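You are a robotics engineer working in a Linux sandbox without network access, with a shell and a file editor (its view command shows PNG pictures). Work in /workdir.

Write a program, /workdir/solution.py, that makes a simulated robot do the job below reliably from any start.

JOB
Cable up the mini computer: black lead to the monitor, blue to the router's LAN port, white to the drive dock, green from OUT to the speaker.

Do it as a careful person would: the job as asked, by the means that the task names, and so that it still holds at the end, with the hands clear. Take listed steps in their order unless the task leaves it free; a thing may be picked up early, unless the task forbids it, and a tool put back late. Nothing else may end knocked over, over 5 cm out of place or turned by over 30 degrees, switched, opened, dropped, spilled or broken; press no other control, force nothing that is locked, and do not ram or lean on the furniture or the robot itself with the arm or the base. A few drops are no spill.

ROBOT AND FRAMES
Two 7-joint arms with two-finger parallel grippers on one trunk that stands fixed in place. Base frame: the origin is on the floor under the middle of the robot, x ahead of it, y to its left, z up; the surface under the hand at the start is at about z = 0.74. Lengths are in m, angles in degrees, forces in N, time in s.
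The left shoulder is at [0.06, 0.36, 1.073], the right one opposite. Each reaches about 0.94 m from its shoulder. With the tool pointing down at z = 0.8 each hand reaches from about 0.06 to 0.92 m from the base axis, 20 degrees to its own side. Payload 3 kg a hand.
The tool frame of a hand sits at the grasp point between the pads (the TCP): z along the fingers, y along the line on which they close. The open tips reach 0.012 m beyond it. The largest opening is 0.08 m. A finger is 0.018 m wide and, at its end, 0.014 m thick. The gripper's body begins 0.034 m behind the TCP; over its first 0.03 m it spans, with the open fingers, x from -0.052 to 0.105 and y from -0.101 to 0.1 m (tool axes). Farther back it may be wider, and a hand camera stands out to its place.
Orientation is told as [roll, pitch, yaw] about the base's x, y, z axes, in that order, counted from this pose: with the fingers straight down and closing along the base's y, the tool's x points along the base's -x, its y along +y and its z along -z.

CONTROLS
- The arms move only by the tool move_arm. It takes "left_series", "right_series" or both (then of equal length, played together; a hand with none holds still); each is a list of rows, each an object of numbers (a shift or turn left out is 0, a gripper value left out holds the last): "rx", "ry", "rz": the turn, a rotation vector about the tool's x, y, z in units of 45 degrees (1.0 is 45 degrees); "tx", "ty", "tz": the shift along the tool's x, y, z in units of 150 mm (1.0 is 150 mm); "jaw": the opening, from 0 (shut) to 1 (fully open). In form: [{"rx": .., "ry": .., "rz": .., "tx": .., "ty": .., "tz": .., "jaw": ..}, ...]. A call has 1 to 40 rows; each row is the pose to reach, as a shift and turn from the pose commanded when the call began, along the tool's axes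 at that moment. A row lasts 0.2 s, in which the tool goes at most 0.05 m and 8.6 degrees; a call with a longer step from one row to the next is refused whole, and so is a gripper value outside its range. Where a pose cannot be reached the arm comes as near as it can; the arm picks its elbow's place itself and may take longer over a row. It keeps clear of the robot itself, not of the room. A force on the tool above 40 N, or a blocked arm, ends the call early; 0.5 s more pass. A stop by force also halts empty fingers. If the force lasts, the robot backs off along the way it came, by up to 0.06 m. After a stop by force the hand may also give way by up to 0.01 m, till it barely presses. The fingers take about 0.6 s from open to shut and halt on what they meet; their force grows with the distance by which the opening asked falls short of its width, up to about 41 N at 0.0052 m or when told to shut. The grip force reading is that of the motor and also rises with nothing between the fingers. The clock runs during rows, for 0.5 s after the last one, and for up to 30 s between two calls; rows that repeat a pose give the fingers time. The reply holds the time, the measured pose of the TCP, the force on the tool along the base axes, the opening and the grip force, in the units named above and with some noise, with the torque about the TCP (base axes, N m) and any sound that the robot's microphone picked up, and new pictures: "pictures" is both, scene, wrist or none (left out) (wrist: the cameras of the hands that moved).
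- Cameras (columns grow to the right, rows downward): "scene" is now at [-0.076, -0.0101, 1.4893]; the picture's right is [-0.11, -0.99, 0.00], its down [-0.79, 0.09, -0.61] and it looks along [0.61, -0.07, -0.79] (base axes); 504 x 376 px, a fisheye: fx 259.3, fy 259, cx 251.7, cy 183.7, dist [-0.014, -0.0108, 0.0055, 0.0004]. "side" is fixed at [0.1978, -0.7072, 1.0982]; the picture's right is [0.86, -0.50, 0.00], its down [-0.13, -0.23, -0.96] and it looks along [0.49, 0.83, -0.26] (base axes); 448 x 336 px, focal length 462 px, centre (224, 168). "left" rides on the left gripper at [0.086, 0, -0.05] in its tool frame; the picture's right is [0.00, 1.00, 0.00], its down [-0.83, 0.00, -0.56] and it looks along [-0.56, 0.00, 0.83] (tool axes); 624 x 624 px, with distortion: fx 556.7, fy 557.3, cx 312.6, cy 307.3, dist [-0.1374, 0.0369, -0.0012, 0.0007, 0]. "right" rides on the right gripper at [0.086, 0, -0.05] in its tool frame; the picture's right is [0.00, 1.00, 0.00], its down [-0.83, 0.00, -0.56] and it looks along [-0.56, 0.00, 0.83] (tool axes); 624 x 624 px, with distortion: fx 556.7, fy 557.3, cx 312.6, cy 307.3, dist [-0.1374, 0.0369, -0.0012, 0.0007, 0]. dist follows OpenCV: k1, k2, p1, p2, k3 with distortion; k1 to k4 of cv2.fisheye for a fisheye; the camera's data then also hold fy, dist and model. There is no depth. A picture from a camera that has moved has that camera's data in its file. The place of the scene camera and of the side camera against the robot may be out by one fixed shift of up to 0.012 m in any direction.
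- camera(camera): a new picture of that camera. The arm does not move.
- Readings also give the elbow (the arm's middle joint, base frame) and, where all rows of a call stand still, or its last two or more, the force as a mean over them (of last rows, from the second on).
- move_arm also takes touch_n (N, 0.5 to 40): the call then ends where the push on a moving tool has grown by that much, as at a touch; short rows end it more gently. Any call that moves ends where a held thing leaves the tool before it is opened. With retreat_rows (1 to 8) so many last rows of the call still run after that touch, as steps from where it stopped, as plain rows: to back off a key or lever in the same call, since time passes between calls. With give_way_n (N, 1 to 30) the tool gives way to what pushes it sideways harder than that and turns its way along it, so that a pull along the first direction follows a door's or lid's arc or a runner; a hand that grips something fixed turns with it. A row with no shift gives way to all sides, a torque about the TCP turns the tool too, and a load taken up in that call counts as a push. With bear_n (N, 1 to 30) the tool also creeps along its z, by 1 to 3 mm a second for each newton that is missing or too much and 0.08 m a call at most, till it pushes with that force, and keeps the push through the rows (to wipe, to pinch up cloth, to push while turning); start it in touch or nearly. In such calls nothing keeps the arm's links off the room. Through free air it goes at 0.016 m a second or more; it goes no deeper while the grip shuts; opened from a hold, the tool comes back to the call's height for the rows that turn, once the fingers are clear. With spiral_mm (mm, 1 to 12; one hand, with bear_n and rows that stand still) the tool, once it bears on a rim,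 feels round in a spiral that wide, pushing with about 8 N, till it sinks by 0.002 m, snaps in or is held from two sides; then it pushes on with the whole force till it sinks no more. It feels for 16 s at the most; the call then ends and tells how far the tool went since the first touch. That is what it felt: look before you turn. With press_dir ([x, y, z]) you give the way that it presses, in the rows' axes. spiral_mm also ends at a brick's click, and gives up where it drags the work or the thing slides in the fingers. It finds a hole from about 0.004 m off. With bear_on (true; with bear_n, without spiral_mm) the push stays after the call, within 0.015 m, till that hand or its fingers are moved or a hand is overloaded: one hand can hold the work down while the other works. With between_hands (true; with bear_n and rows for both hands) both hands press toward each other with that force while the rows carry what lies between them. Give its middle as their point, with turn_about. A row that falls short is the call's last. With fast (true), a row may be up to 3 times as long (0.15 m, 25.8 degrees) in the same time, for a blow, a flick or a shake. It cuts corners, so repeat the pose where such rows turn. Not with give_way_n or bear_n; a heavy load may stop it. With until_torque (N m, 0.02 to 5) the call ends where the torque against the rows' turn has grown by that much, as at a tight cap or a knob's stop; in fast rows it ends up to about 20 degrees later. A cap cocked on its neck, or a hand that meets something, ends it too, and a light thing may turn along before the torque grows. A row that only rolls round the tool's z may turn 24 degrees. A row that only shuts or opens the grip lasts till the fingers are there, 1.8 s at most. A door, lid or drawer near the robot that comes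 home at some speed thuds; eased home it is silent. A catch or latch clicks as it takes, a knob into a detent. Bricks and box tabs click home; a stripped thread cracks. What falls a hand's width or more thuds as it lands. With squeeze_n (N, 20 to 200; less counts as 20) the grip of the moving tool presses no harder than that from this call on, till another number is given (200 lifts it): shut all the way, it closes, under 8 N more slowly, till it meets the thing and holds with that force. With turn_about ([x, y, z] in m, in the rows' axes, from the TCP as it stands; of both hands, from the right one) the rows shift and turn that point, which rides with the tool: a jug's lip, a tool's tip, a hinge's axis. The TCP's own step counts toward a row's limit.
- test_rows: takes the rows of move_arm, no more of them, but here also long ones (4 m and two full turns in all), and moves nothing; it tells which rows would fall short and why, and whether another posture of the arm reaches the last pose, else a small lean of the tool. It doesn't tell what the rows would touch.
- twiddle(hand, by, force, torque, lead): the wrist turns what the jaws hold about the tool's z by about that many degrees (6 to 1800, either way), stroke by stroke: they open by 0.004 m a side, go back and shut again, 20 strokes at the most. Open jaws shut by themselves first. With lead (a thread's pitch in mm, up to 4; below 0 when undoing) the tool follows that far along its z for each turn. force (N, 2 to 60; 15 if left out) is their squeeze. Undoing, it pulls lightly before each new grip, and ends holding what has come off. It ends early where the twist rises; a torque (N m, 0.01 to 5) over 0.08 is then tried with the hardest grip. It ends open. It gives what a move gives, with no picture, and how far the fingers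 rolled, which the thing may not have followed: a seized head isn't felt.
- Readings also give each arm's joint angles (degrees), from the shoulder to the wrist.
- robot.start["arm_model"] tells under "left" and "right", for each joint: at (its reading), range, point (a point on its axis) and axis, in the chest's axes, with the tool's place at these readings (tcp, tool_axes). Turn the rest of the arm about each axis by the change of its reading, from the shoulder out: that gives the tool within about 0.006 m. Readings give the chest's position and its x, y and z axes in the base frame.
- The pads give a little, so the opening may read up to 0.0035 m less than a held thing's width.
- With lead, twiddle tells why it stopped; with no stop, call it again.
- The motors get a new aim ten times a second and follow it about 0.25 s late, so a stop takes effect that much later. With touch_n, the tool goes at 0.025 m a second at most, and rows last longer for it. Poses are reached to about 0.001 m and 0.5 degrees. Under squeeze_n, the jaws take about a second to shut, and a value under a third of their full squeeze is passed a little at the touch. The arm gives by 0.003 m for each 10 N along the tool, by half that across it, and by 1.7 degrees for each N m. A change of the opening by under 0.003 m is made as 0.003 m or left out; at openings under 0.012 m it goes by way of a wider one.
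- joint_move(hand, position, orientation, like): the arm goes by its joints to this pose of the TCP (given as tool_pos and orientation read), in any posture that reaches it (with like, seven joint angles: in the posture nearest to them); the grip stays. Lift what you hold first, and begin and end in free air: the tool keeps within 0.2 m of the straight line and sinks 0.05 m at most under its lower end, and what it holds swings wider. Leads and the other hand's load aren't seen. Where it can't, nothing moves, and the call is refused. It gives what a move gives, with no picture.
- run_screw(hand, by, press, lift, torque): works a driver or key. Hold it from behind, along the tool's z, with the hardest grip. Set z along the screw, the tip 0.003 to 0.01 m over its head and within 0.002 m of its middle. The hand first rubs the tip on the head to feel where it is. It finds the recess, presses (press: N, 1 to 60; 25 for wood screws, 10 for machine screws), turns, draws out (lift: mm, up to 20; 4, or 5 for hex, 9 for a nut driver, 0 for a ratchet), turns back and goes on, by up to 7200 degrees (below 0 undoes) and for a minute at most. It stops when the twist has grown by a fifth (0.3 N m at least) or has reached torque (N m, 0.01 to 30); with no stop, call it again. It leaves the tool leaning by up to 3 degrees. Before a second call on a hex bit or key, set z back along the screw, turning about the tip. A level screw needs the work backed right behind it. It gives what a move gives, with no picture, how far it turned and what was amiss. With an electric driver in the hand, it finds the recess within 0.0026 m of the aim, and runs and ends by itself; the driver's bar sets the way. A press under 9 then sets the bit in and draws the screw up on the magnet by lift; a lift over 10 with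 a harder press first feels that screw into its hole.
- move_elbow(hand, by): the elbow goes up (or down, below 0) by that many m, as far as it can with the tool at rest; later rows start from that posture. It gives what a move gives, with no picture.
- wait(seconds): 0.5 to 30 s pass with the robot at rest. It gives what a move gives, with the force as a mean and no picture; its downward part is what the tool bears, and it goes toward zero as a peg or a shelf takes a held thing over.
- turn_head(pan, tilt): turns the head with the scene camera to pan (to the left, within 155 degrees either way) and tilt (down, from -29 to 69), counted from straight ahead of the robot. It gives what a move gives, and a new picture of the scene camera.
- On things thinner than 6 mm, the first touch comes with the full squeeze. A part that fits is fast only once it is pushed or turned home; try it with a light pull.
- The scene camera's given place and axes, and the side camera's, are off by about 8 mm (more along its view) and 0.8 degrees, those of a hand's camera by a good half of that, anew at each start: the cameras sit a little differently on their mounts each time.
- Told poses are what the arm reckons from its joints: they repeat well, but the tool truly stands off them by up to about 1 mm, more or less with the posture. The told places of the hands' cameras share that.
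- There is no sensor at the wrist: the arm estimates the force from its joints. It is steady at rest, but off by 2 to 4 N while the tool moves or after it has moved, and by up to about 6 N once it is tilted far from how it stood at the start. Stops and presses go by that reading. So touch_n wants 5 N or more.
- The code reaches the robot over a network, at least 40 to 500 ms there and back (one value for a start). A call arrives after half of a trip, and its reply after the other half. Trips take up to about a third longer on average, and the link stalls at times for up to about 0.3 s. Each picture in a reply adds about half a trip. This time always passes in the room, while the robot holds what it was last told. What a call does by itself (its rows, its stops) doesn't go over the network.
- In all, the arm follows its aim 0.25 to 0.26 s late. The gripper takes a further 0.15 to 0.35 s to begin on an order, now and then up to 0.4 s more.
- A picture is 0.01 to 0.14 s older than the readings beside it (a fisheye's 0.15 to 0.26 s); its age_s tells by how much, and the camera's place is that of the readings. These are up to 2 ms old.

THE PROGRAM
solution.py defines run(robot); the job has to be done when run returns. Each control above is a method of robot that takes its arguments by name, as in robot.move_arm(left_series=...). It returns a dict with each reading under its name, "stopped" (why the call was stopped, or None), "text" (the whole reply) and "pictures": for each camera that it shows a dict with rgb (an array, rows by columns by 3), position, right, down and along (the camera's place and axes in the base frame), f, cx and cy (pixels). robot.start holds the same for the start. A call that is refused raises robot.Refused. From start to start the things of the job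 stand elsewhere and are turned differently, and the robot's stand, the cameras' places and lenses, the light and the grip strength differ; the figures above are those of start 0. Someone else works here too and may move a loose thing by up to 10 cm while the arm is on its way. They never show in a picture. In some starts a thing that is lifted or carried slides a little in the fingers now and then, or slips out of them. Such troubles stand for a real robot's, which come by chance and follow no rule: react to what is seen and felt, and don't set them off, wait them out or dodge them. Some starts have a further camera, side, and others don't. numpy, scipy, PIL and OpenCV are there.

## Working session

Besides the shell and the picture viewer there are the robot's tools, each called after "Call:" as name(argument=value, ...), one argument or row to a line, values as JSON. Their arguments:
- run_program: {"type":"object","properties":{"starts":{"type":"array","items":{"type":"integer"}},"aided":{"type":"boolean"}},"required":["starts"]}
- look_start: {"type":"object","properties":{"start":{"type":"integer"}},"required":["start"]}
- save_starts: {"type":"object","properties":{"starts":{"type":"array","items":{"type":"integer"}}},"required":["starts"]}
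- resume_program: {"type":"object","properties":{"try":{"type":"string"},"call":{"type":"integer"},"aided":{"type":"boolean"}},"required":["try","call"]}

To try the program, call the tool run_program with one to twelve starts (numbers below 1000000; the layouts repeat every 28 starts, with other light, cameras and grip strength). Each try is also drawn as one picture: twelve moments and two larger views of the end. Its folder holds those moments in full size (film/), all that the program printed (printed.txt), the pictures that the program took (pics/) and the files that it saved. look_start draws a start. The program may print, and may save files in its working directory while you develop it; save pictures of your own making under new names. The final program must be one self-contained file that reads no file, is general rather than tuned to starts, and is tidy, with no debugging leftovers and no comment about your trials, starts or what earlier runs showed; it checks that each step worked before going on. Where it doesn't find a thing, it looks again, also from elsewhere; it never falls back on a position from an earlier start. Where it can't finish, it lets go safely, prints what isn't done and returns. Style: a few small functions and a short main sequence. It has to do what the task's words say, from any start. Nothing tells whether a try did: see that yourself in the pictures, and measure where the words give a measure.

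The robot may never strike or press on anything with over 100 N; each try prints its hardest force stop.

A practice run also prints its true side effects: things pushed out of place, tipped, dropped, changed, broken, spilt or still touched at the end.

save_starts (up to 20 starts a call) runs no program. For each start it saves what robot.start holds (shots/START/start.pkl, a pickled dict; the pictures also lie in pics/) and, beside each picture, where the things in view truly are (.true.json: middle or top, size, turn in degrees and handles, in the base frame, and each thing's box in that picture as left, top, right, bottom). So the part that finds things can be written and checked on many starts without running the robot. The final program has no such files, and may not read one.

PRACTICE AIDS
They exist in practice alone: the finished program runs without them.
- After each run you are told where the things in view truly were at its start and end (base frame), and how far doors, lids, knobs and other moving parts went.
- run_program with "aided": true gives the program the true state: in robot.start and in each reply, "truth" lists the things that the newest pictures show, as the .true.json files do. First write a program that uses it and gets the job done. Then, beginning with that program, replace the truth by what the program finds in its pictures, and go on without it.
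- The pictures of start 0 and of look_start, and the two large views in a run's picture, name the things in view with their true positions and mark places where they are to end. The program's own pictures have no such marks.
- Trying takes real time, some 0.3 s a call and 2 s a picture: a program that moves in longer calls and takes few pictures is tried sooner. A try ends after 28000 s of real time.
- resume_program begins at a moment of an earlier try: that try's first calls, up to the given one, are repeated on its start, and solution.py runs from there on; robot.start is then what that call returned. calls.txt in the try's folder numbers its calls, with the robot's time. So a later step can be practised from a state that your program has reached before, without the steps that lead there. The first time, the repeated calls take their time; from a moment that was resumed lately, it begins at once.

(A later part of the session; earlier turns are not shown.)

```bash
cd /workdir && cat src/c_arm.py
```

```text
# ---------------------------------------------------------------- room for the hand
ACROSS = np.linspace(-1, 1, 5)
HAND = np.concatenate([part.reshape(-1, 3) for part in (
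    lattice(0.021 * ACROSS, np.linspace(-0.088, 0.088, 23), [-0.034]),             # the gripper's body
    lattice(0.021 * ACROSS, [-0.101, 0.101], [-0.045, -0.07]),
    lattice([-0.052, -0.04, -0.029], 0.018 * ACROSS, [-0.045, -0.082]),            # the box on its far side
    lattice([0.095], 0.021 * ACROSS, [-0.049]),                                    # the camera
    lattice([0.11], 0.021 * ACROSS, [-0.069]))])


def finger_points(opening, heights=(0.012, 0.004, -0.005)):
    sideways = opening / 2 + np.array([0, 0.0035, 0.007, 0.0105, 0.014])
    return lattice(0.009 * ACROSS, np.r_[-sideways, sideways], heights).reshape(-1, 3)


def box(low, high, pose=np.eye(4)):
    return inv(pose), np.array(low), np.array(high)


def plug_box(lead, pose):
    w, h = lead.width / 2, lead.height / 2
    return box((-BODY - RELIEF / 2, -w, -h), (lead.nose[0], w, h), pose)


EQUIPMENT = [box((0, low, -1), (0.1, high, top)) for low, high, top in DEVICES] + [
    box((-0.007, -0.35, -1), (0, 0.37, 0.008)),                                    # the cradles' lips
    box((0.06, -0.35, -1), (0.1, 0.37, 0.2))]                                      # screen, aerials, drive


def distances(points, boxes):
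    """How far each point stays outside all the boxes; below 0 inside one."""
    into, low, high = (np.array(part) for part in zip(*boxes))
    local = points @ into[:, :3, :3].transpose(0, 2, 1) + into[:, None, :3, 3]
    return np.maximum(low[:, None] - local, local - high[:, None]).max(2).min(0)


def clearance(points, boxes):
    return distances(points, boxes).min()


# ---------------------------------------------------------------- the arms
class Trouble(Exception):
    """A step did not work out."""


class Notes:
    """What both arms have found out so far."""

    def __init__(self):
        self.used = set()                     # the sockets that a plug was pushed into
        self.doubted = []                     # places where a plug seemed to lie but could not be taken
        self.tried = []                       # places where the fingers were sent to take a plug
        self.left_at = None                   # where a loose plug last left the fingers


def count_near(places, point, within):
    return sum(norm(point - other) < within for other in places)


class Arm:
    """One arm with its camera. Its poses are given in the board frame."""

    def __init__(self, robot, side, board, notes):
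        self.robot, self.side, self.board, self.notes, self.reading = robot, side, board, notes, robot.start
        self.sign = 1 if side == "left" else -1
        self.shoulder = np.add(robot.start["chest position"], (0.06, 0.36 * self.sign, 0))
        self.mount = inv(self.base_pose()) @ camera_pose(robot.start["pictures"][side])
        self.other, self.parked = None, False
        self.lead = self.held = None          # the lead in the fingers, and its plug's pose in the tool frame

    def read(self, name):
        return np.array(self.reading[f"{self.side}_{name}"])

    def base_pose(self):
        roll, pitch, yaw = self.read("orientation")
        return hand_frame(self.read("tool_pos"), yaw, -pitch, roll)

    def pose(self):
        return inv(self.board) @ self.base_pose()

    def shifted(self, x=0, y=0, z=0):
        return frame((x, y, z)) @ self.pose()

    def send(self, rows, **options):
        try:
            self.reading = self.robot.move_arm(**{self.side + "_series": rows}, **options)
        except self.robot.Refused as refusal:
            raise Trouble(f"a move was refused: {refusal}")
        return self.reading

    def grip(self, opening):
        self.send([{"jaw": opening / 0.08}] * 3)

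    def move(self, *poses, step=0.035, jaw=None, **options):
        """Go through the poses. Unless a touch is expected, being stopped or falling short raises Trouble."""
        path = steps([self.pose(), *poses], step)
        for first in range(1, len(path), 39):
            rows = [untwist(inv(self.pose()) @ pose) / np.repeat([0.15, np.pi / 4], 3) for pose in path[first:first + 39]]
            rows = [dict(zip(("tx", "ty", "tz", "rx", "ry", "rz"), row.tolist())) for row in rows + rows[-1:]]
            reply = self.send([row if jaw is None else {**row, "jaw": jaw / 0.08} for row in rows], **options)
            miss = untwist(inv(self.pose()) @ path[first:first + 39][-1])
            if reply["stopped"] or norm(miss[:3]) > 0.008 or norm(miss[3:]) > 0.06:
                if "touch_n" in options:
                    return
                raise Trouble(f"the {self.side} arm did not get there ({reply['stopped'] or 'out of reach'})")

    def travel(self, pose, **options):
        """Go there over the top of everything on the mat, with the other arm out of the way."""
        self.other.park()
        self.parked = False
        self.move(*self.route(pose), **options)

    def route(self, pose):
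        """The poses to pass on the way: high enough for the hand to turn, and never the way round that winds the wrist."""
        for height in (0.1, 0.13, 0.16, 0.2):
            ends = [self.pose(), pose.copy()]
            for end in ends:
                end[0, 3], end[2, 3] = min(end[0, 3], -0.11), max(end[2, 3], height)
            yaws = [hand_yaw(end) for end in ends]
            if np.ptp(yaws) > 150:
                ends.insert(1, hand_frame(sum(ends)[:3, 3] / 2, np.mean(yaws)))
            if min(clearance(place(passed, HAND), EQUIPMENT) for passed in steps(ends)) > 0.012:
                break
        return [*ends, pose]

    def swing(self, position, orientation, like):
        with suppress(self.robot.Refused):
            self.reading = self.robot.joint_move(hand=self.side, position=np.array(position).tolist(),
                                                 orientation=np.array(orientation).tolist(), like=np.array(like).tolist())

    def park(self):
        """Wait at the side. An arm that has wound itself up gets there by its joints."""
        if self.parked:
            return
        position = (0.48, 0.34 if self.sign > 0 else -0.42, 1.1)
        try:
            self.move(*self.route(inv(self.board) @ hand_frame(position)))
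        except Trouble:
            with suppress(Trouble):
                self.move(self.shifted(x=-0.03, z=max(0.3 - self.pose()[2, 3], 0)))
            if self.pose()[2, 3] > 0.2:
                self.swing(position, (0, 0, 0), self.robot.start[f"{self.side}_joint angles"])
            self.move(*self.route(inv(self.board) @ hand_frame(position)))
        self.parked = True

    def raise_elbow(self):
        """The elbow wanders to one side over many moves: bring it back above the arm."""
        j = self.read("joint angles")
        if abs(j[2]) > 25:
            self.swing(self.read("tool_pos"), self.read("orientation"), (j[0] + j[2], j[1], 0, j[3], 0, j[5], j[6]))

    def snap(self):
        return self.robot.camera(camera=self.side)["pictures"][self.side]

    def look(self):
        return View(self.snap(), self.pose() @ self.mount)

    def aimed(self, target, distance, yaw=0, tilt=0, roll=0):
        """The tool pose from which the camera looks at the target."""
        turned = hand_frame((0, 0, 0), yaw, tilt, roll)
        for far in np.arange(distance, 0.6, 0.02):
            pose = self.in_reach(frame(target - place(turned @ self.mount, (0, 0, far))) @ turned)
            if clearance(place(pose, np.r_[HAND, finger_points(0.03)]), EQUIPMENT) > 0.015:
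                break
        return pose

    def in_reach(self, pose):
        """The pose, drawn level toward the shoulder as far as the arm needs."""
        way = (place(inv(self.board), self.shoulder) - pose[:3, 3]) * (1, 1, 0)
        return min((frame(way * share) @ pose for share in np.arange(0, 0.3, 0.01)),
                   key=lambda near: max(self.strain(near), 0.975))

    def strain(self, pose):
        """How hard a pose is to reach; above 1 it is beyond the arm's length or the turn of its wrist."""
        pose = self.board @ pose
        wrist = place(pose, (0, 0, -0.207)) - self.shoulder
        along = wrist @ pose[:3, 2]
        turn = (hand_yaw(pose) - np.degrees(np.arctan2(wrist[1], wrist[0]))) * self.sign
        return max(np.hypot(along, np.sqrt(wrist @ wrist - along ** 2) - 0.088) / 0.7, turn / 108, turn / -150)


def locate_board(robot):
    """The board's rough pose from the first pictures, or else from a look round with the head."""
    pictures = robot.start["pictures"]
    for pan in (0, 25, -25, None):
        board, score = find_board([View(p, camera_pose(p)) for name, p in pictures.items() if name != "side"])
        if score > 0.4:
            return board
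        if pan is not None:
            pictures = robot.turn_head(pan=pan, tilt=40)["pictures"]
    raise Trouble("the mat with the devices was not found")


def calibrate(arm):
    """Find the board from above, then fit the camera's mount to the sockets as seen from several sides."""
    for attempt in range(3):
        with suppress(Trouble):
            arm.travel(arm.aimed((-0.1, (0.24 - 0.06 * attempt) * arm.sign, 0), 0.5, tilt=-10), jaw=0.08)
        board, score = find_board([View(arm.snap(), arm.base_pose() @ arm.mount)])
        if score > 0.3:
            arm.board = board
        shots = []
        for y, distance, yaw, tilt, roll in ((0.07, 0.28, 0, 33, 0), (0.02, 0.17, 0, 28, 0), (0.07, 0.25, 35, 20, 0),
                                             (0.07, 0.27, 0, 15, -20), (0.07, 0.25, -35, 20, 0), (0.09, 0.3, 0, 0, 0)):
            with suppress(Trouble):
                arm.move(arm.aimed((0, y * arm.sign, SOCKET_Z + 0.008), distance, yaw, tilt, roll * arm.sign))
            shots.append((arm.snap(), arm.base_pose()))
        mount, board, agreeing = adjust_camera(shots, arm.mount, arm.board)
        if agreeing >= 20:
            arm.mount, arm.board = mount, board
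            return
    raise Trouble(f"the {arm.side} camera did not find the sockets")


# ---------------------------------------------------------------- choosing a grip
Grasp = namedtuple("Grasp", "cost arm pose opening firm")      # firm: good for plugging in, not just for shifting


def seat(name):
    return frame((0, SOCKETS[name].y, SOCKET_Z))


def firm_style(name):
    """The hand's tilt and how far back it may hold the plug. The tall speaker needs the hand leant further back."""
    return (30, (0.023,)) if name == "speaker" else (15, (0.018, 0.021, 0.015))


def grip_pose(hold, tilt, roll=0, opening=0.02, tip_gap=0.0015):
    """The tool pose for a frame on a plug's axis, with the fingertips just past that axis or just above the mat."""
    pose = hold @ frame(roll=roll) @ hand_frame((0, 0, 0), 0, tilt)
    lowest = place(pose, finger_points(opening, [0.012]))[:, 2].min()
    return pose @ frame((0, 0, min((tip_gap - lowest) / pose[2, 2], -0.008)))


def section(lead, pose):
    """The width of a plug's body at this pose in the tool frame, and how far the pads reach past its upper edges."""
    corners = place(pose, lattice([-BODY / 2], np.array([-1, 1]) * (lead.width / 2 - 0.002),
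                                  np.array([-1, 1]) * (lead.height / 2 - 0.002)).reshape(-1, 3))
    upper = corners[corners[:, 2].argsort()[:2]]
    return np.ptp(corners[:, 1]) + 0.004, 0.012 - upper[:, 2].max() if abs(np.diff(upper[:, 1])) > 0.005 else 0


def grip_options(plug, lead, name, cramped):
    """Ways to hold a plug as (cost, pose, opening, firm). Near the devices the hand must roll away from them.

    In a cramped place it may also lean, and stand at an angle to the plug, which the jaws then turn into line."""
    tilt, backs = firm_style(name)
    ways = [(300 * abs(back - backs[0]), plug @ frame((-back, 0, 0)), tilt, roll, 0.0015, True)
            for back, roll in product(backs, range(-6, 7))]
    stances = product((0, 25, -25, 50, -50), (0, 30)) if cramped else [(0, 0)]
    for (skew, tilt), back, flip, roll, gap in product(stances, (0.015, 0.022, 0.009), (0, 180), range(-20, 21, 4),
                                                       (0.001, 0.0045, 0.015)):
        cost = 15 + 300 * abs(back - 0.015) + 500 * gap + flip / 45 + (abs(skew) + tilt) / 10
        ways.append((cost, frame(place(plug, (-back, 0, 0)), heading(plug) + flip + skew), tilt, roll, gap, False))
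    for (cost, hold, tilt, roll, gap, firm), play in product(ways, (0.003, 0.005, 0.008)):
        opening = section(lead, inv(grip_pose(hold, tilt, roll)) @ plug)[0] + play + 0.04 * abs(hold[:3, 1] @ plug[:3, 0])
        pose = grip_pose(hold, tilt, roll, opening, gap)
        if firm or section(lead, inv(pose) @ plug)[1] > 0.001:
            yield cost + 0.25 * abs(roll) - 250 * min(play, 0.006), pose, opening, firm


def choose_grasp(arms, survey, lead, plug, name, cramped=False):
    """The best way for one of the arms to take this plug; None if there is no room for any."""
    notes, grasps = arms[0].notes, []
    others = [plug_box(*thing) for thing in survey.plugs if thing[1] is not plug]
    others += [plug_box(other, seat(used)) for other in LEADS for used in other.sockets if used in notes.used]
    for cost, pose, opening, firm in grip_options(plug, lead, name, cramped):
        hand_room = clearance(place(pose, HAND), EQUIPMENT + others)
        finger_room = clearance(place(pose, finger_points(opening)), EQUIPMENT + others)
        tips = place(pose, finger_points(opening + 0.002, [0.012]))
        if hand_room < 0.002 or finger_room < -0.001 or place(pose, HAND)[:, 2].min() < 0.009:
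            continue
        if len(survey.views) > 1:
            cost += 100 * survey.clutter(tips) * (1 if tips[:, 2].min() < 0.003 else 0.3)
        cost += 10 * count_near(notes.tried, pose[:3, 3], 0.003) - 1000 * (min(hand_room, 0.004) + min(finger_room, 0.003))
        for arm in arms:
            strain = max(arm.strain(pose), arm.strain(seat(name) @ inv(plug) @ pose) if firm else 0)
            if strain < 1:
                grasps.append(Grasp(cost + 10 * max(strain, 0.85), arm, pose, opening, firm))
    if not grasps and not cramped:
        return choose_grasp(arms, survey, lead, plug, name, cramped=True)
    return min(grasps, key=lambda grasp: grasp.cost, default=None)


def release_pose(spot, held):
    """The tool pose that sets a held plug down at the spot, or tips it toward that as far as the hand can roll."""
    fingers = inv(held)[:3, 2]
    roll = np.degrees(np.arctan2(fingers[1], -fingers[2]))
    pose = spot @ frame(roll=np.clip(roll, -38, 38) - roll) @ inv(held)
    lowest = place(pose, np.r_[HAND, finger_points(0.026)])[:, 2].min()
    return frame((0, 0, max(0.002 - lowest, 0.001))) @ pose, abs(roll)


def choose_release(arm, survey, plug, name):
    """Where to put down a held plug, close to where it lay, so that a hand can then take it firmly."""
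    tilt, backs = firm_style(name)
    ground = lattice(np.arange(-0.054, 0.012, 0.003), np.arange(-0.027, 0.028, 0.003), [0]).reshape(-1, 3)
    own = [box((-0.06, -0.018, -1), (0.03, 0.018, 1), frame(middle(plug), heading(plug)))]
    choices = []
    for x, y, turn, flip in product(np.arange(-0.15, -0.06, 0.01), np.arange(-0.12, 0.121, 0.015), range(-60, 61, 15), (0, 180)):
        spot = frame((x, np.clip(middle(plug)[1] + y, -0.35, 0.35), arm.lead.height / 2), heading(plug) + turn)
        spot = spot @ frame((BODY / 2, 0, 0))
        pose, roll = release_pose(spot, arm.held @ frame(roll=flip))
        if roll > 110:
            continue
        regrip = grip_pose(spot @ frame((-backs[0], 0, 0)), tilt, -np.sin(np.radians(heading(spot))) * 3)
        strain = min(max(a.strain(regrip), a.strain(seat(name) @ inv(spot) @ regrip)) for a in (arm, arm.other))
        room = min(clearance(place(p, HAND), EQUIPMENT) for p in (regrip, pose))
        points = place(spot, ground)
        cost = 200 * survey.clutter(points[distances(points, own) > 0]) + 200 * norm(middle(spot) - middle(plug))
        cost += 0.2 * abs(turn) + 0.02 * abs(heading(spot)) + 0.2 * roll + 5000 * max(0.008 - room, 0)
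        choices.append((cost + 500 * (max(strain - 0.96, 0) + max(arm.strain(pose) - 0.98, 0)), pose))
    return min(choices, key=lambda choice: choice[0])[1]
```

```bash
cd /workdir && cat src/d_job.py; cat dev.py; cat mk.sh
```

```text
# ---------------------------------------------------------------- handling a plug
def look_at(arm, target, distance, yaw=0, tilt=0):
    arm.travel(arm.aimed(target, distance, yaw, tilt), jaw=0.03)
    if distance > 0.3:
        arm.raise_elbow()
    return arm.look()


def search(arms, lead, name):
    """Look over the mat, from one place after another, for a plug of this lead that can be taken."""
    notes, side, choices = arms[0].notes, np.sign(SOCKETS[lead.sockets[0]].y), []
    looks = [(x, y * side, yaw) for x, yaw in ((-0.11, 0), (-0.16, 30)) for y in (0.08, 0.28, -0.08, -0.28)]
    if notes.left_at is not None:
        looks.insert(0, (-0.11, np.clip(notes.left_at[1], -0.28, 0.28), 0))
    for x, y, yaw in looks:
        arm = min(arms, key=lambda a: a.strain(hand_frame((x, y, 0.2))) - 0.1 * (not a.parked))
        survey = Survey([look_at(arm, (x, y, 0), 0.36, -yaw * arm.sign, -5)], [lead])
        for _, plug in survey.plugs:
            whole = survey.views[0].covers(place(plug, lattice([-0.045, 0.018], [-0.01, 0.01], [0]).reshape(-1, 3)))
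            grasp = whole and choose_grasp(arms, survey, lead, plug, name)
            if grasp:
                doubts = count_near(notes.doubted, middle(plug), 0.03)
                choices.append((doubts + 0.5 * (not grasp.firm) + norm(middle(plug) - seat(name)[:3, 3]) / 2, grasp, plug, survey))
        if any(choice[0] < 1 for choice in choices):
            break
    if not choices:
        raise Trouble(f"no loose {lead.name} plug was seen that could be taken")
    return min(choices, key=lambda choice: choice[0])[1:]


def inspect(arm, lead, plug, yaw, name):
    """Look closely at a plug from its side and along it. Gives its pose and the way to take it."""
    target = middle(plug)
    turn = (75, 45, 100)[count_near(arm.notes.doubted, target, 0.03) % 3]
    aside = look_at(arm, target, 0.18, yaw - np.copysign(turn, yaw if abs(yaw) > 30 else -arm.sign))
    along = look_at(arm, target, 0.17, yaw, 8)
    for views in ([along, aside], [along], [aside]):
        survey = Survey(views, LEADS, target, 0.065)
        for owner, pose in survey.plugs:
            if owner is lead and norm(middle(pose) - target) < 0.015:
                grasp = choose_grasp([arm], survey, lead, pose, name)
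                if grasp:
                    return pose, grasp
    arm.notes.doubted.append(target)
    raise Trouble(f"on a closer look there is no {lead.name} plug to be taken here")


def take(arm, lead, plug, grasp):
    """Come down over the plug and shut the jaws on it."""
    arm.notes.tried.append(grasp.pose[:3, 3])
    arm.travel(frame((0, 0, 0.045)) @ grasp.pose, jaw=grasp.opening)
    arm.move(frame((0, 0, 0.018)) @ grasp.pose, step=0.015)
    arm.move(grasp.pose, step=0.004, touch_n=7)
    if arm.pose()[2, 3] > grasp.pose[2, 3] + 0.0025:
        raise Trouble("the fingers came down on something")
    held = inv(grasp.pose) @ plug
    arm.lead, arm.held = lead, frame(yaw=90 - (heading(held) + 90) % 180) @ held
    arm.grip(0)
    check_grip(arm, grasp.firm)


def check_grip(arm, firm=True):
    gap, lead = arm.read("finger_gap"), arm.lead
    least, most = (lead.width, lead.width) if firm else (lead.height, np.hypot(lead.width, lead.height))
    if not least - 0.003 < gap < most + 0.0005:
        raise Trouble(f"the {lead.name} plug is not between the fingers")


def carry(arm, *plug_poses):
    arm.move(*[pose @ inv(arm.held) for pose in plug_poses], step=0.022)
    check_grip(arm)


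def lift(arm):
    """Raise the held plug off the mat and draw it back to where the hand can turn."""
    plug = arm.pose() @ arm.held
    up = frame((0, 0, 0.024)) @ plug
    carry(arm, frame((0, 0, 0.012)) @ plug, up, frame((min(-0.115 - middle(plug)[0], 0), 0, 0.005)) @ up)


def let_go(arm):
    """Open just enough to free the plug, and draw the hand away."""
    if arm.lead:
        arm.notes.left_at = arm.pose()[:3, 3]
        arm.grip(max(arm.read("finger_gap") + 0.0045, 0.0155))
    arm.lead = arm.held = None
    clear = arm.pose() @ frame((0, 0, -0.022))
    arm.move(clear, frame((-0.015, 0, 0.03)) @ clear, step=0.02)


def shift(arm, release):
    """Lift the held plug a little and put it down with the tool at the release pose."""
    up, over = arm.shifted(z=0.02), frame((0, 0, 0.02)) @ release
    arm.move(up, frame(over[:3, 3] - up[:3, 3]) @ up, over, step=0.015)
    arm.move(release, step=0.006, touch_n=7)
    let_go(arm)


def fetch(arms, lead, name):
    """Take a loose plug of this lead in a firm grip, first shifting it if it lies badly. Gives the arm."""
    for _ in range(4):
        grasp, plug, overview = search(arms, lead, name)
        arm = grasp.arm
        plug, grasp = inspect(arm, lead, plug, hand_yaw(grasp.pose), name)
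        take(arm, lead, plug, grasp)
        if grasp.firm:
            lift(arm)
            return arm
        shift(arm, choose_release(arm, overview, plug, name))
    raise Trouble(f"no firm grip on the {lead.name} plug")


def see_in_hand(arm):
    """Measure how the plug sits in the fingers, with the mat behind it."""
    y = (arm.pose() @ arm.held)[1, 3]
    carry(arm, arm.in_reach(frame((-0.105, y, 0.033), pitch=30) @ inv(arm.held)) @ arm.held)
    half = arm.read("finger_gap") / 2
    pads = [lattice([-0.009, 0.009], [side * half, side * 0.03], [-0.006, 0.012]).reshape(-1, 3) for side in (-1, 1)]
    views, parts = [View(arm.snap(), arm.mount)], plug_parts(arm.lead, nose=False)
    held, score = fit_plug(views, parts, arm.held, IN_HAND, covers=pads)
    if score < 0.75:
        guesses = [held] + [frame((x, 0, 0.01), pitch=pitch) @ frame((0, 0, -0.01)) @ arm.held
                            for x, pitch in product((0, 0.005, -0.005), (0, 10, -10, 20, -20))]
        held, score = best_fits(views, parts, guesses, IN_HAND, (14, 10, 6, 4, 2.5), pads)[0]
    if score < 0.45:
        raise Trouble(f"the {arm.lead.name} plug sits askew in the fingers")
    arm.held = held


def see_socket(arm, name):
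    """Measure the pose that the plug must reach, by looking at the socket from both its sides."""
    nominal, sightings = seat(name)[:3, 3], []
    for side in (1, -1):
        arm.move(hand_frame(nominal + (-0.085, 0.03 * side * arm.sign, 0.044), tilt=28), step=0.022)
        view = arm.look()
        hole = find_hole(view, SOCKETS[name], nominal, 0.006)
        if hole is not None:
            sightings.append((view, view.project(hole)))
    if not sightings:
        raise Trouble(f"the {name} socket was not seen")
    fit = least_squares(lambda d: np.concatenate([v.project(nominal + d) - at for v, at in sightings] + [d[:1] * 500]),
                        np.zeros(3), x_scale=0.001)
    return frame(nominal + fit.x)


def is_fast(arm, socket):
    """Whether the held plug is all the way in and stays there under a light pull."""
    home = arm.pose()
    if (inv(socket) @ home @ arm.held)[0, 3] < -0.004:
        return False
    arm.move(arm.shifted(x=-0.0035), step=0.002, touch_n=15)
    if home[0, 3] - arm.pose()[0, 3] > 0.0025:
        return False
    arm.move(arm.shifted(x=0.002))
    return True


def push_home(arm, socket):
    """Push the held plug straight in; if it meets the rim, feel for the hole. Tells whether it is fast."""
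    depth = -(inv(socket) @ arm.pose() @ arm.held)[0, 3]
    arm.move(arm.shifted(x=depth + 0.013), step=0.0015, touch_n=arm.lead.push)
    if is_fast(arm, socket):
        return True
    arm.send([{}] * 3, bear_n=30, spiral_mm=3, press_dir=arm.pose()[0, :3].tolist())
    return is_fast(arm, socket)


def insert(arm, name):
    """Bring the held plug to the socket, plug it in and let go."""
    y = (arm.pose() @ arm.held)[1, 3]
    carry(arm, arm.in_reach(frame((-0.095, y, 0.045)) @ inv(arm.held)) @ arm.held, frame((-0.085, SOCKETS[name].y, 0.048)))
    socket = see_socket(arm, name)
    for _ in range(3):
        carry(arm, socket @ frame((-0.085, 0, 0.008)))
        see_in_hand(arm)
        if clearance(place(socket @ inv(arm.held), HAND), EQUIPMENT) < 0.001:
            raise Trouble("the hand would touch the device")
        carry(arm, socket @ frame((-0.075, 0, 0.004)), socket @ frame((-arm.lead.nose[0] - 0.015, 0, 0)))
        for gap in (0.007, 0.003):
            carry(arm, socket @ frame((-arm.lead.nose[0] - gap, 0, 0)))
        arm.notes.used.add(name)
        if push_home(arm, socket):
            return let_go(arm)
        arm.move(arm.shifted(x=-0.025), step=0.005, touch_n=15)
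    raise Trouble(f"the {arm.lead.name} plug did not go in")


def push_again(arms, lead, name, plug):
    """Take a plug that stands out of its socket where it is, and push it home."""
    tilt, backs = firm_style(name)
    pose = grip_pose(plug @ frame((-backs[0], 0, 0)), tilt)
    arm = min(arms, key=lambda a: a.strain(pose))
    take(arm, lead, plug, Grasp(0, arm, pose, lead.width + 0.008, True))
    push_home(arm, seat(name))
    let_go(arm)


def recover(arm):
    """Put down whatever the hand still holds, and take the arm away."""
    with suppress(Trouble):
        if arm.lead and arm.read("finger_gap") > 0.003 and arm.pose()[2, 3] > 0.028:
            arm.move(arm.shifted(x=min(-0.125 - arm.pose()[0, 3], 0)), step=0.01, touch_n=15)
            arm.move(hand_frame((*arm.pose()[:2, 3], 0.016), hand_yaw(arm.pose()), 15), step=0.006, touch_n=7)
    with suppress(Trouble):
        if arm.lead or arm.pose()[2, 3] < 0.08:
            let_go(arm)
    with suppress(Trouble):
        arm.park()


def see_seated(arms, lead, name):
    """The pose of this lead's plug in the socket, as seen from above; None if it is not there."""
    target = seat(name)[:3, 3] - (0.02, 0, 0)
    arm = min(arms, key=lambda a: a.strain(hand_frame(target, tilt=15)) - 0.1 * (not a.parked))
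    guesses = [seat(name) @ frame((-out, 0, 0)) for out in np.arange(0, lead.nose[0], 0.002)]
    for yaw, tilt in ((0, -10), (25, 0), (-25, 0)):
        views = [look_at(arm, target, 0.24, yaw, tilt)]
        plug, score = best_fits(views, plug_parts(lead, nose=False), guesses, IN_SOCKET, (4, 3, 2.5))[0]
        if score > 0.45:
            return plug
    return None


def connect(arms, lead, name):
    """Work at this socket until a plug of this lead is seen to sit in it. Tells whether that came about."""
    notes = arms[0].notes
    notes.left_at = None
    for _ in range(8):
        try:
            plug = see_seated(arms, lead, name) if name in notes.used else None
            if plug is None:
                insert(fetch(arms, lead, name), name)
            elif plug[0, 3] < -0.003:
                push_again(arms, lead, name, plug)
            else:
                return True
        except Trouble as trouble:
            print(f"Trying again, {lead.name} lead to {name}: {trouble}.")
            for arm in arms:
                recover(arm)
    return False


def set_up(robot):
    board, notes = locate_board(robot), Notes()
    arms = left, right = Arm(robot, "left", board, notes), Arm(robot, "right", board, notes)
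    left.other, right.other = right, left
    calibrate(right)
    left.board = right.board
    calibrate(left)
    return arms


def run(robot):
    try:
        arms = set_up(robot)
    except Trouble as trouble:
        print(f"Not done: no lead is plugged in, as {trouble}.")
        return
    for _ in range(2):                        # the second round makes sure that nothing has come out again
        missing = [f"{lead.name} lead to {name}" for lead in LEADS for name in lead.sockets
                   if not connect(arms, lead, name)]
    for arm in arms:
        with suppress(Trouble):
            arm.park()
    print(f"Not done: {', '.join(missing)}." if missing else "All four leads are plugged in at both ends.")


# ================================================================ development wrapper
import pickle, time, traceback
np.set_printoptions(precision=1,suppress=True,linewidth=200)
LOG=open('log.txt','a')
def log(*a): print(*a,file=LOG,flush=True)
def pz(P): 
    r=Rotation.from_matrix(P[:3,:3]).as_euler('xyz',degrees=True)
    return '(%.1f %.1f %.1f | %.1f %.1f %.1f)'%(*(P[:3,3]*1000),*r)
def tz(P): return pz(P@np.diag([-1.,1,-1,1]))
STATE={'n':0,'calls':0,'truth':None}
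class Spy:
    def __init__(s,r): s._r=r; s.start=r.start; s.Refused=r.Refused
    def __getattr__(s,k):
        f=getattr(s._r,k)
        def g(**kw):
            STATE['calls']+=1
            L=f(**kw)
            if L.get('truth'): STATE['truth']=L['truth']
            return L
        return g
_send=Arm.send
def send(self,rows,**o):
    L=_send(self,rows,**o)
    extra=[l for l in L['text'].split('\n') if not l.startswith(('t:','left','right','chest','head','stop'))]
    F=self.board[:3,:3].T@self.read('contact_force')
    st=L['stopped'] or ''
    log(f"   #{STATE['calls']} t={L['t']:.0f}",self.side[0],len(rows),tz(self.pose()),'F',F,'gap %.1f'%(self.read('finger_gap')*1000),o.get('touch_n',''),'TOUCH' if 'changed by as much' in st else st[:200],extra or '','j',self.read('joint angles').round().astype(int)[[0,2,3,6]])
    return L
Arm.send=send
def draw(view,parts,pose,covers=(),S=2,half=110,name='fit'):
    c=view.project(place(pose,[-0.015,0,0])).astype(int)
    pts,n,h=outline(view,pose,parts,list(covers))
    M=np.array([[S,0,-S*(c[0]-half)],[0,S,-S*(c[1]-half)]],float)
    im=cv2.warpAffine(np.ascontiguousarray(view.picture['rgb'][...,::-1]),M,(2*half*S,2*half*S),flags=cv2.INTER_CUBIC)
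    for p in view.project(place(pose,pts)): cv2.circle(im,tuple(np.round((p-c+half)*S).astype(int)),1,(0,0,255),-1)
    cv2.imwrite(f"{name}_{view.picture['n']:03d}.jpg",im)
_look=Arm.snap
def snap(self):
    p=_look(self); n=STATE['calls']; p['n']=n
    pickle.dump(({a:b for a,b in p.items() if a!='rgb'},self.pose()@self.mount,self.mount,self.held,self.board,self.pose()),open(f"survey_{n:03d}.pkl",'wb'))
    return p
Arm.snap=snap
_fit=fit_plug
FITS=[]
def fit_plug(views,parts,guess,slack,reaches=(14,10,6,4,2.5),covers=()):
    r=_fit(views,parts,guess,slack,reaches,covers)
    if slack is IN_HAND or slack is IN_SOCKET: FITS.append((views[0],parts,guess,covers,r,'hand' if slack is IN_HAND else 'seat'))
    return r
def flush():
    for n in sorted({f[0].picture['n'] for f in FITS}):
        F=[f for f in FITS if f[0].picture['n']==n]; v,parts,guess,covers,r,kind=max(F,key=lambda f:f[4][1])
        log('  fit',kind,f"#{n}",'change',pz(inv(F[0][2])@r[0]),'score %.2f (first %.2f of %d)'%(r[1],F[0][4][1],len(F)))
        draw(v,parts,r[0],covers,name=kind)
    FITS.clear()
_sv=Survey.__init__
def sv(self,views,*a):
    _sv(self,views,*a)
    log(f"  survey #{STATE['calls']}",*['%s(%.1f %.1f %.1f|%.0f %.0f %.0f)'%(l.name,*middle(p)*1000,*angles(p)) for l,p in self.plugs])
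Survey.__init__=sv
_re=Arm.raise_elbow
def re_(self):
    a=self.read('joint angles'); n=STATE['calls']; _re(self)
    if STATE['calls']>n: log('  elbow',a.round(),'->',self.read('joint angles').round(),self.reading['stopped'])
Arm.raise_elbow=re_
def wrap(name,show=None):
    if name not in globals(): return
    f=globals()[name]
    def g(*a,**k):
        if not show: log('>',name,*[x.name if isinstance(x,Lead) else x.side if isinstance(x,Arm) else x for x in a if isinstance(x,(str,Lead,Arm))])
        try: r=f(*a,**k); flush()
        except Trouble as e:
            flush()
            if not getattr(e,'told',0): log('!!',name,f"#{STATE['calls']}",e)
            e.told=1; raise
        if show: log('  =',name,show(r,*a))
        return r
    globals()[name]=g
wrap('find_board',lambda r,*a:(pz(r[0]),round(float(r[1]),2)))
wrap('adjust_camera',lambda r,sh,m,b:(pz(inv(m)@r[0]),pz(inv(b)@r[1]),pz(r[1]),r[2]))
wrap('see_socket',lambda r,*a:(a[1],pz(inv(seat(a[1]))@r)))
wrap('choose_grasp',lambda r,*a:r and f'{r.arm.side} {"firm" if r.firm else "loose"} cost {r.cost:.1f} {tz(r.pose)} open {r.opening*1000:.1f} strain {r.arm.strain(r.pose):.2f}')
wrap('choose_release',lambda r,arm,*a:'hand '+tz(r)+' plug '+pz(r@arm.held@frame((-BODY/2,0,0))))
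wrap('see_in_hand',lambda r,arm:pz(np.diag([-1.,1,-1,1])@arm.held))
wrap('is_fast',lambda r,arm,s,*a:(r,pz(inv(s)@arm.pose()@arm.held)))
wrap('see_seated',lambda r,*a:r is not None and pz(inv(seat(a[2]))@r))
for n in ('calibrate','take','insert','shift','connect','recover','push_again'): wrap(n)
_run=run
def run(robot):
    t=time.time()
    try: _run(Spy(robot))
    finally: log('END real %.0f s'%(time.time()-t))
#!/bin/sh
cd /workdir && cat src/a_geo.py src/b_plug.py src/c_arm.py src/d_job.py > main.py && cat main.py dev.py "$@" > solution.py && python3 -m py_compile solution.py
```

```bash
cd /workdir && ls runs | tail -12; grep -v "^   #" runs/015_start2/log.txt | cut -c1-190 | head -150
```

```text
010_start0
011_start0
012_start13
012_start3
013_start13
013_start3
014_start1
014_start7
015_start18
015_start2
015_start4
015_start7
  = find_board ('(776.0 84.0 746.0 | 0.0 0.0 -1.5)', 0.87)
> calibrate right
  = find_board ('(776.0 80.0 746.0 | 0.0 0.0 -1.5)', 0.48)
  = adjust_camera ('(-2.3 -2.2 4.3 | -0.1 -0.1 -0.2)', '(-0.4 0.8 -1.1 | 0.0 0.0 0.2)', '(775.6 80.8 744.9 | 0.0 0.0 -1.3)', 35)
> calibrate left
  = find_board ('(780.0 80.0 746.0 | 0.0 0.0 -1.0)', 0.49)
  = adjust_camera ('(2.8 -5.2 5.7 | -0.2 -0.1 -0.4)', '(-4.3 -0.1 -2.1 | 0.0 0.0 -0.4)', '(775.7 80.0 743.9 | 0.0 0.0 -1.4)', 40)
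> connect black monitor
  elbow [ -5.   8.  26. 119.  -2.  59.  21.] -> [ 19.   7.   1. 119.   2.  59.  18.] None
  survey #33 black(-58.8 85.2 5.9|-0 -0 -90) black(-100.7 84.8 5.9|0 0 -90)
  = choose_grasp left loose cost 18.8 (-61.5 85.2 18.4 | 12.0 0.0 -90.2) open 26.3 strain 0.82
  = choose_grasp left firm cost 1.2 (-101.7 91.0 17.8 | 5.2 -14.9 -91.1) open 28.6 strain 0.77
  survey #37 blue(-134.2 85.6 6.7|0 0 -90) black(-100.2 84.8 4.9|-0 0 -90) black(-57.9 85.2 4.8|-0 0 -90)
  = choose_grasp left firm cost 13.1 (-101.3 91.2 17.6 | 5.2 -14.9 -91.3) open 23.6 strain 0.77
> take left black
> insert left monitor
  = see_socket ('monitor', '(-0.6 0.2 0.3 | 0.0 0.0 0.0)')
  fit hand #50 change (0.6 0.3 0.7 | 3.7 -1.6 0.4) score 0.78 (first 0.78 of 1)
  = see_in_hand (18.1 0.4 -17.4 | -1.1 13.5 0.5)
  = is_fast (True, '(0.8 0.3 -0.2 | -0.1 0.2 -0.3)')
  fit seat #60 change (0.1 -0.1 0.3 | -0.1 -0.4 1.0) score 0.57 (first 0.50 of 5)
  = see_seated (0.1 -0.1 0.3 | -0.1 -0.4 1.0)
> connect black computer VIDEO
  survey #62 black(-60.9 87.9 5.9|-0 -0 -75)
  = choose_grasp left loose cost 18.5 (-63.5 87.2 18.7 | 12.0 0.0 -75.0) open 29.3 strain 0.82
  survey #66 black(-60.2 87.7 4.8|-0 0 -75)
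  = choose_grasp left loose cost 21.6 (-60.6 87.0 15.8 | 4.0 0.0 -25.2) open 53.5 strain 0.86
  = choose_grasp left loose cost 21.6 (-60.6 87.0 15.8 | 4.0 0.0 -25.2) open 53.5 strain 0.86
> take left black
!! take #70 the black plug is not between the fingers
> recover left
> recover right
  survey #75 black(-58.5 87.3 5.8|-0 0 -69)
  = choose_grasp left loose cost 19.2 (-61.1 86.3 18.7 | 12.0 0.0 -68.8) open 29.3 strain 0.82
  survey #79 black(-58.5 87.7 4.8|-0 0 -69)
  = choose_grasp left loose cost 21.2 (-58.5 87.7 13.0 | 0.0 0.0 -19.1) open 52.9 strain 0.87
  = choose_grasp left loose cost 21.2 (-58.5 87.7 13.0 | 0.0 0.0 -19.1) open 52.9 strain 0.87
> take left black
!! take #83 the black plug is not between the fingers
> recover left
> recover right
  survey #88 black(-56.8 87.2 5.8|-0 0 -66)
  = choose_grasp left loose cost 19.2 (-59.3 86.1 18.7 | 12.0 0.0 -66.0) open 29.3 strain 0.83
  survey #92 black(-56.2 87.5 4.5|-0 0 -66)
  = choose_grasp left loose cost 22.8 (-59.1 93.9 13.0 | 0.0 0.0 -16.3) open 52.9 strain 0.87
  = choose_grasp left loose cost 22.8 (-59.1 93.9 13.0 | 0.0 0.0 -16.3) open 52.9 strain 0.87
> take left black
!! take #96 the black plug is not between the fingers
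> recover left
> recover right
  survey #101 black(-55.8 92.9 5.8|-0 0 -65)
  = choose_grasp left loose cost 18.5 (-58.3 91.8 18.7 | 12.0 0.0 -65.4) open 29.3 strain 0.83
  survey #105 black(-55.6 92.8 4.8|-0 0 -65)
  = choose_grasp left loose cost 21.6 (-55.6 92.8 13.0 | 0.0 0.0 -15.4) open 52.9 strain 0.87
  = choose_grasp left loose cost 21.6 (-55.6 92.8 13.0 | 0.0 0.0 -15.4) open 52.9 strain 0.87
> take left black
!! take #109 the black plug is not between the fingers
> recover left
> recover right
  survey #114 black(-54.6 92.6 5.8|-0 0 -62)
  = choose_grasp left loose cost 19.2 (-57.1 91.3 18.7 | 12.0 0.0 -61.8) open 29.3 strain 0.83
  survey #118 black(-53.6 92.6 4.7|-0 0 -62)
  = choose_grasp left loose cost 22.8 (-56.9 98.8 13.0 | 0.0 0.0 -12.0) open 52.9 strain 0.87
  = choose_grasp left loose cost 22.8 (-56.9 98.8 13.0 | 0.0 0.0 -12.0) open 52.9 strain 0.87
> take left black
!! take #122 the black plug is not between the fingers
> recover left
> recover right
  survey #127 black(-53.3 97.7 5.8|-0 0 -62)
  = choose_grasp left loose cost 19.2 (-55.7 96.4 18.7 | 12.0 0.0 -61.6) open 29.3 strain 0.83
  survey #131 black(-52.7 97.6 4.6|-0 0 -62)
  = choose_grasp left loose cost 24.4 (-53.1 95.7 18.6 | 8.0 0.0 -11.8) open 53.9 strain 0.88
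  = choose_grasp left loose cost 24.4 (-53.1 95.7 18.6 | 8.0 0.0 -11.8) open 53.9 strain 0.88
> take left black
!! take #135 the black plug is not between the fingers
> recover left
> recover right
  survey #140 black(-51.0 97.4 5.8|-0 0 -60)
  = choose_grasp left loose cost 21.0 (-50.4 90.9 18.7 | 12.0 0.0 -60.5) open 29.3 strain 0.84
  survey #144 black(-50.3 97.3 4.6|-0 0 -61)
  = choose_grasp left loose cost 24.8 (-54.1 101.4 18.6 | 8.0 0.0 -10.7) open 53.9 strain 0.87
  = choose_grasp left loose cost 24.8 (-54.1 101.4 18.6 | 8.0 0.0 -10.7) open 53.9 strain 0.87
> take left black
!! take #148 the black plug is not between the fingers
> recover left
> recover right
  survey #153 black(-50.4 102.3 5.9|-0 0 -60)
  = choose_grasp left loose cost 21.2 (-49.8 95.7 18.7 | 12.0 0.0 -60.2) open 29.3 strain 0.84
  survey #157 black(-49.9 102.0 4.6|-0 0 -61)
  = choose_grasp left loose cost 25.2 (-53.7 106.2 18.6 | 8.0 0.0 -10.8) open 53.9 strain 0.87
  = choose_grasp left loose cost 25.2 (-53.7 106.2 18.6 | 8.0 0.0 -10.8) open 53.9 strain 0.87
> take left black
!! take #161 the black plug is not between the fingers
> recover left
> recover right
> connect blue router LAN
  survey #166 blue(-135.2 85.7 7.0|0 -0 -90) blue(-176.6 86.0 7.0|0 -0 -89)
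  = choose_grasp left firm cost 0.0 (-135.2 91.0 15.4 | 0.0 -15.0 -90.2) open 23.0 strain 0.75
  = choose_grasp left firm cost 0.0 (-176.7 91.2 15.4 | 0.0 -15.0 -89.3) open 23.0 strain 0.69
  survey #170 blue(-134.9 85.4 6.6|0 0 -90) blue(-176.2 85.4 6.6|0 0 -89)
  = choose_grasp left firm cost 0.0 (-134.8 90.7 15.4 | 0.1 -15.0 -90.4) open 23.0 strain 0.75
> take left blue
> insert left router LAN
  = see_socket ('router LAN', '(1.0 0.4 0.2 | 0.0 0.0 0.0)')
  fit hand #183 change (-3.1 0.1 8.4 | 0.0 -15.5 -0.2) score 0.67 (first 0.63 of 17)
  = see_in_hand (16.6 0.1 -4.9 | -0.0 -0.5 -0.2)
  = is_fast (False, '(-13.9 -0.3 -1.1 | 0.3 0.9 -0.0)')
  = is_fast (False, '(-13.1 -0.0 -4.2 | -0.2 0.4 -0.4)')
  fit hand #192 change (-0.2 -0.0 0.3 | 0.3 -0.4 -0.1) score 0.66 (first 0.66 of 17)
  = see_in_hand (16.4 0.1 -4.6 | 0.3 -0.9 -0.2)
  = is_fast (False, '(-13.5 -0.8 0.1 | 0.3 0.5 0.2)')
  = is_fast (False, '(-13.3 -2.6 -3.3 | 0.7 0.2 -0.3)')
  fit hand #201 change (0.2 -0.0 -2.9 | -0.0 5.9 -0.0) score 0.66 (first 0.64 of 17)
  = see_in_hand (16.6 0.1 -7.5 | 0.2 5.0 -0.2)
  = is_fast (False, '(-13.6 -0.3 -0.1 | 0.1 0.6 -0.3)')
  = is_fast (False, '(-13.6 -5.1 -2.5 | 1.0 0.4 -0.2)')
!! insert #207 the blue plug did not go in
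> recover left
> recover right
  fit seat #214 change (-0.1 0.8 -0.0 | -0.0 0.0 -0.1) score 0.07 (first 0.07 of 6)
  fit seat #216 change (-2.3 0.7 0.0 | -0.0 -0.1 0.2) score 0.06 (first 0.05 of 6)
  fit seat #218 change (-0.0 -0.1 0.0 | 0.0 0.1 0.2) score 0.07 (first 0.07 of 6)
  = see_seated False
  elbow [ 41.   5. -26. 122.   4.  59.  11.] -> [ 22.   4.  -8. 122.   2.  58.  12.] None
  survey #221 blue(-178.7 79.0 7.0|-0 0 -72) blue(-119.0 135.7 7.1|-0 -0 -0)
  = choose_grasp left firm cost 0.0 (-180.3 83.9 15.4 | -0.0 -15.0 -71.8) open 23.0 strain 0.67
  = choose_grasp left firm cost 0.0 (-124.2 135.7 15.4 | -0.0 -15.0 -0.2) open 23.0 strain 0.70
  survey #225 blue(-119.0 135.5 6.8|0 0 -1)
  = choose_grasp left firm cost 0.0 (-124.3 135.5 15.4 | 0.1 -15.0 -0.6) open 23.0 strain 0.70
> take left blue
> insert left router LAN
  = see_socket ('router LAN', '(1.5 0.1 0.4 | 0.0 0.0 0.0)')
  fit hand #238 change (-3.3 0.1 5.6 | 0.1 -11.2 -0.1) score 0.65 (first 0.62 of 17)
  = see_in_hand (15.6 0.1 -7.3 | 0.1 3.8 -0.1)
  = is_fast (False, '(-13.9 0.0 0.5 | 0.3 0.2 -0.1)')
  = is_fast (False, '(-13.3 0.6 3.3 | 0.3 0.5 -0.0)')
  fit hand #247 change (-0.4 -0.0 1.2 | 0.1 -2.3 -0.2) score 0.68 (first 0.63 of 17)
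  = see_in_hand (15.3 0.1 -6.1 | 0.1 1.5 -0.2)
  = is_fast (False, '(-13.8 -0.4 -0.6 | 0.2 -0.0 -0.1)')
  = is_fast (False, '(-13.7 -2.1 2.0 | 1.5 0.2 0.1)')
  fit hand #256 change (-0.8 -0.0 -7.1 | -0.0 15.6 -0.0) score 0.69 (first 0.67 of 17)
  = see_in_hand (14.4 0.1 -13.2 | 0.1 17.1 -0.2)
  = is_fast (True, '(-2.4 -0.5 -0.3 | -0.2 0.2 0.1)')
  fit seat #266 change (0.2 0.0 0.4 | -0.1 0.0 0.4) score 1.00 (first 0.97 of 6)
  = see_seated (0.2 0.0 0.4 | -0.1 0.0 0.4)
> connect blue computer NET
  survey #268 blue(-178.2 78.5 7.0|0 -0 -72)
  = choose_grasp left firm cost 0.3 (-179.8 83.5 15.4 | 0.0 -15.0 -72.4) open 23.0 strain 0.67
  survey #272 blue(-177.9 78.3 6.5|0 0 -73)
  = choose_grasp left firm cost 0.2 (-179.5 83.4 15.4 | 0.1 -15.0 -72.5) open 23.0 strain 0.67
```

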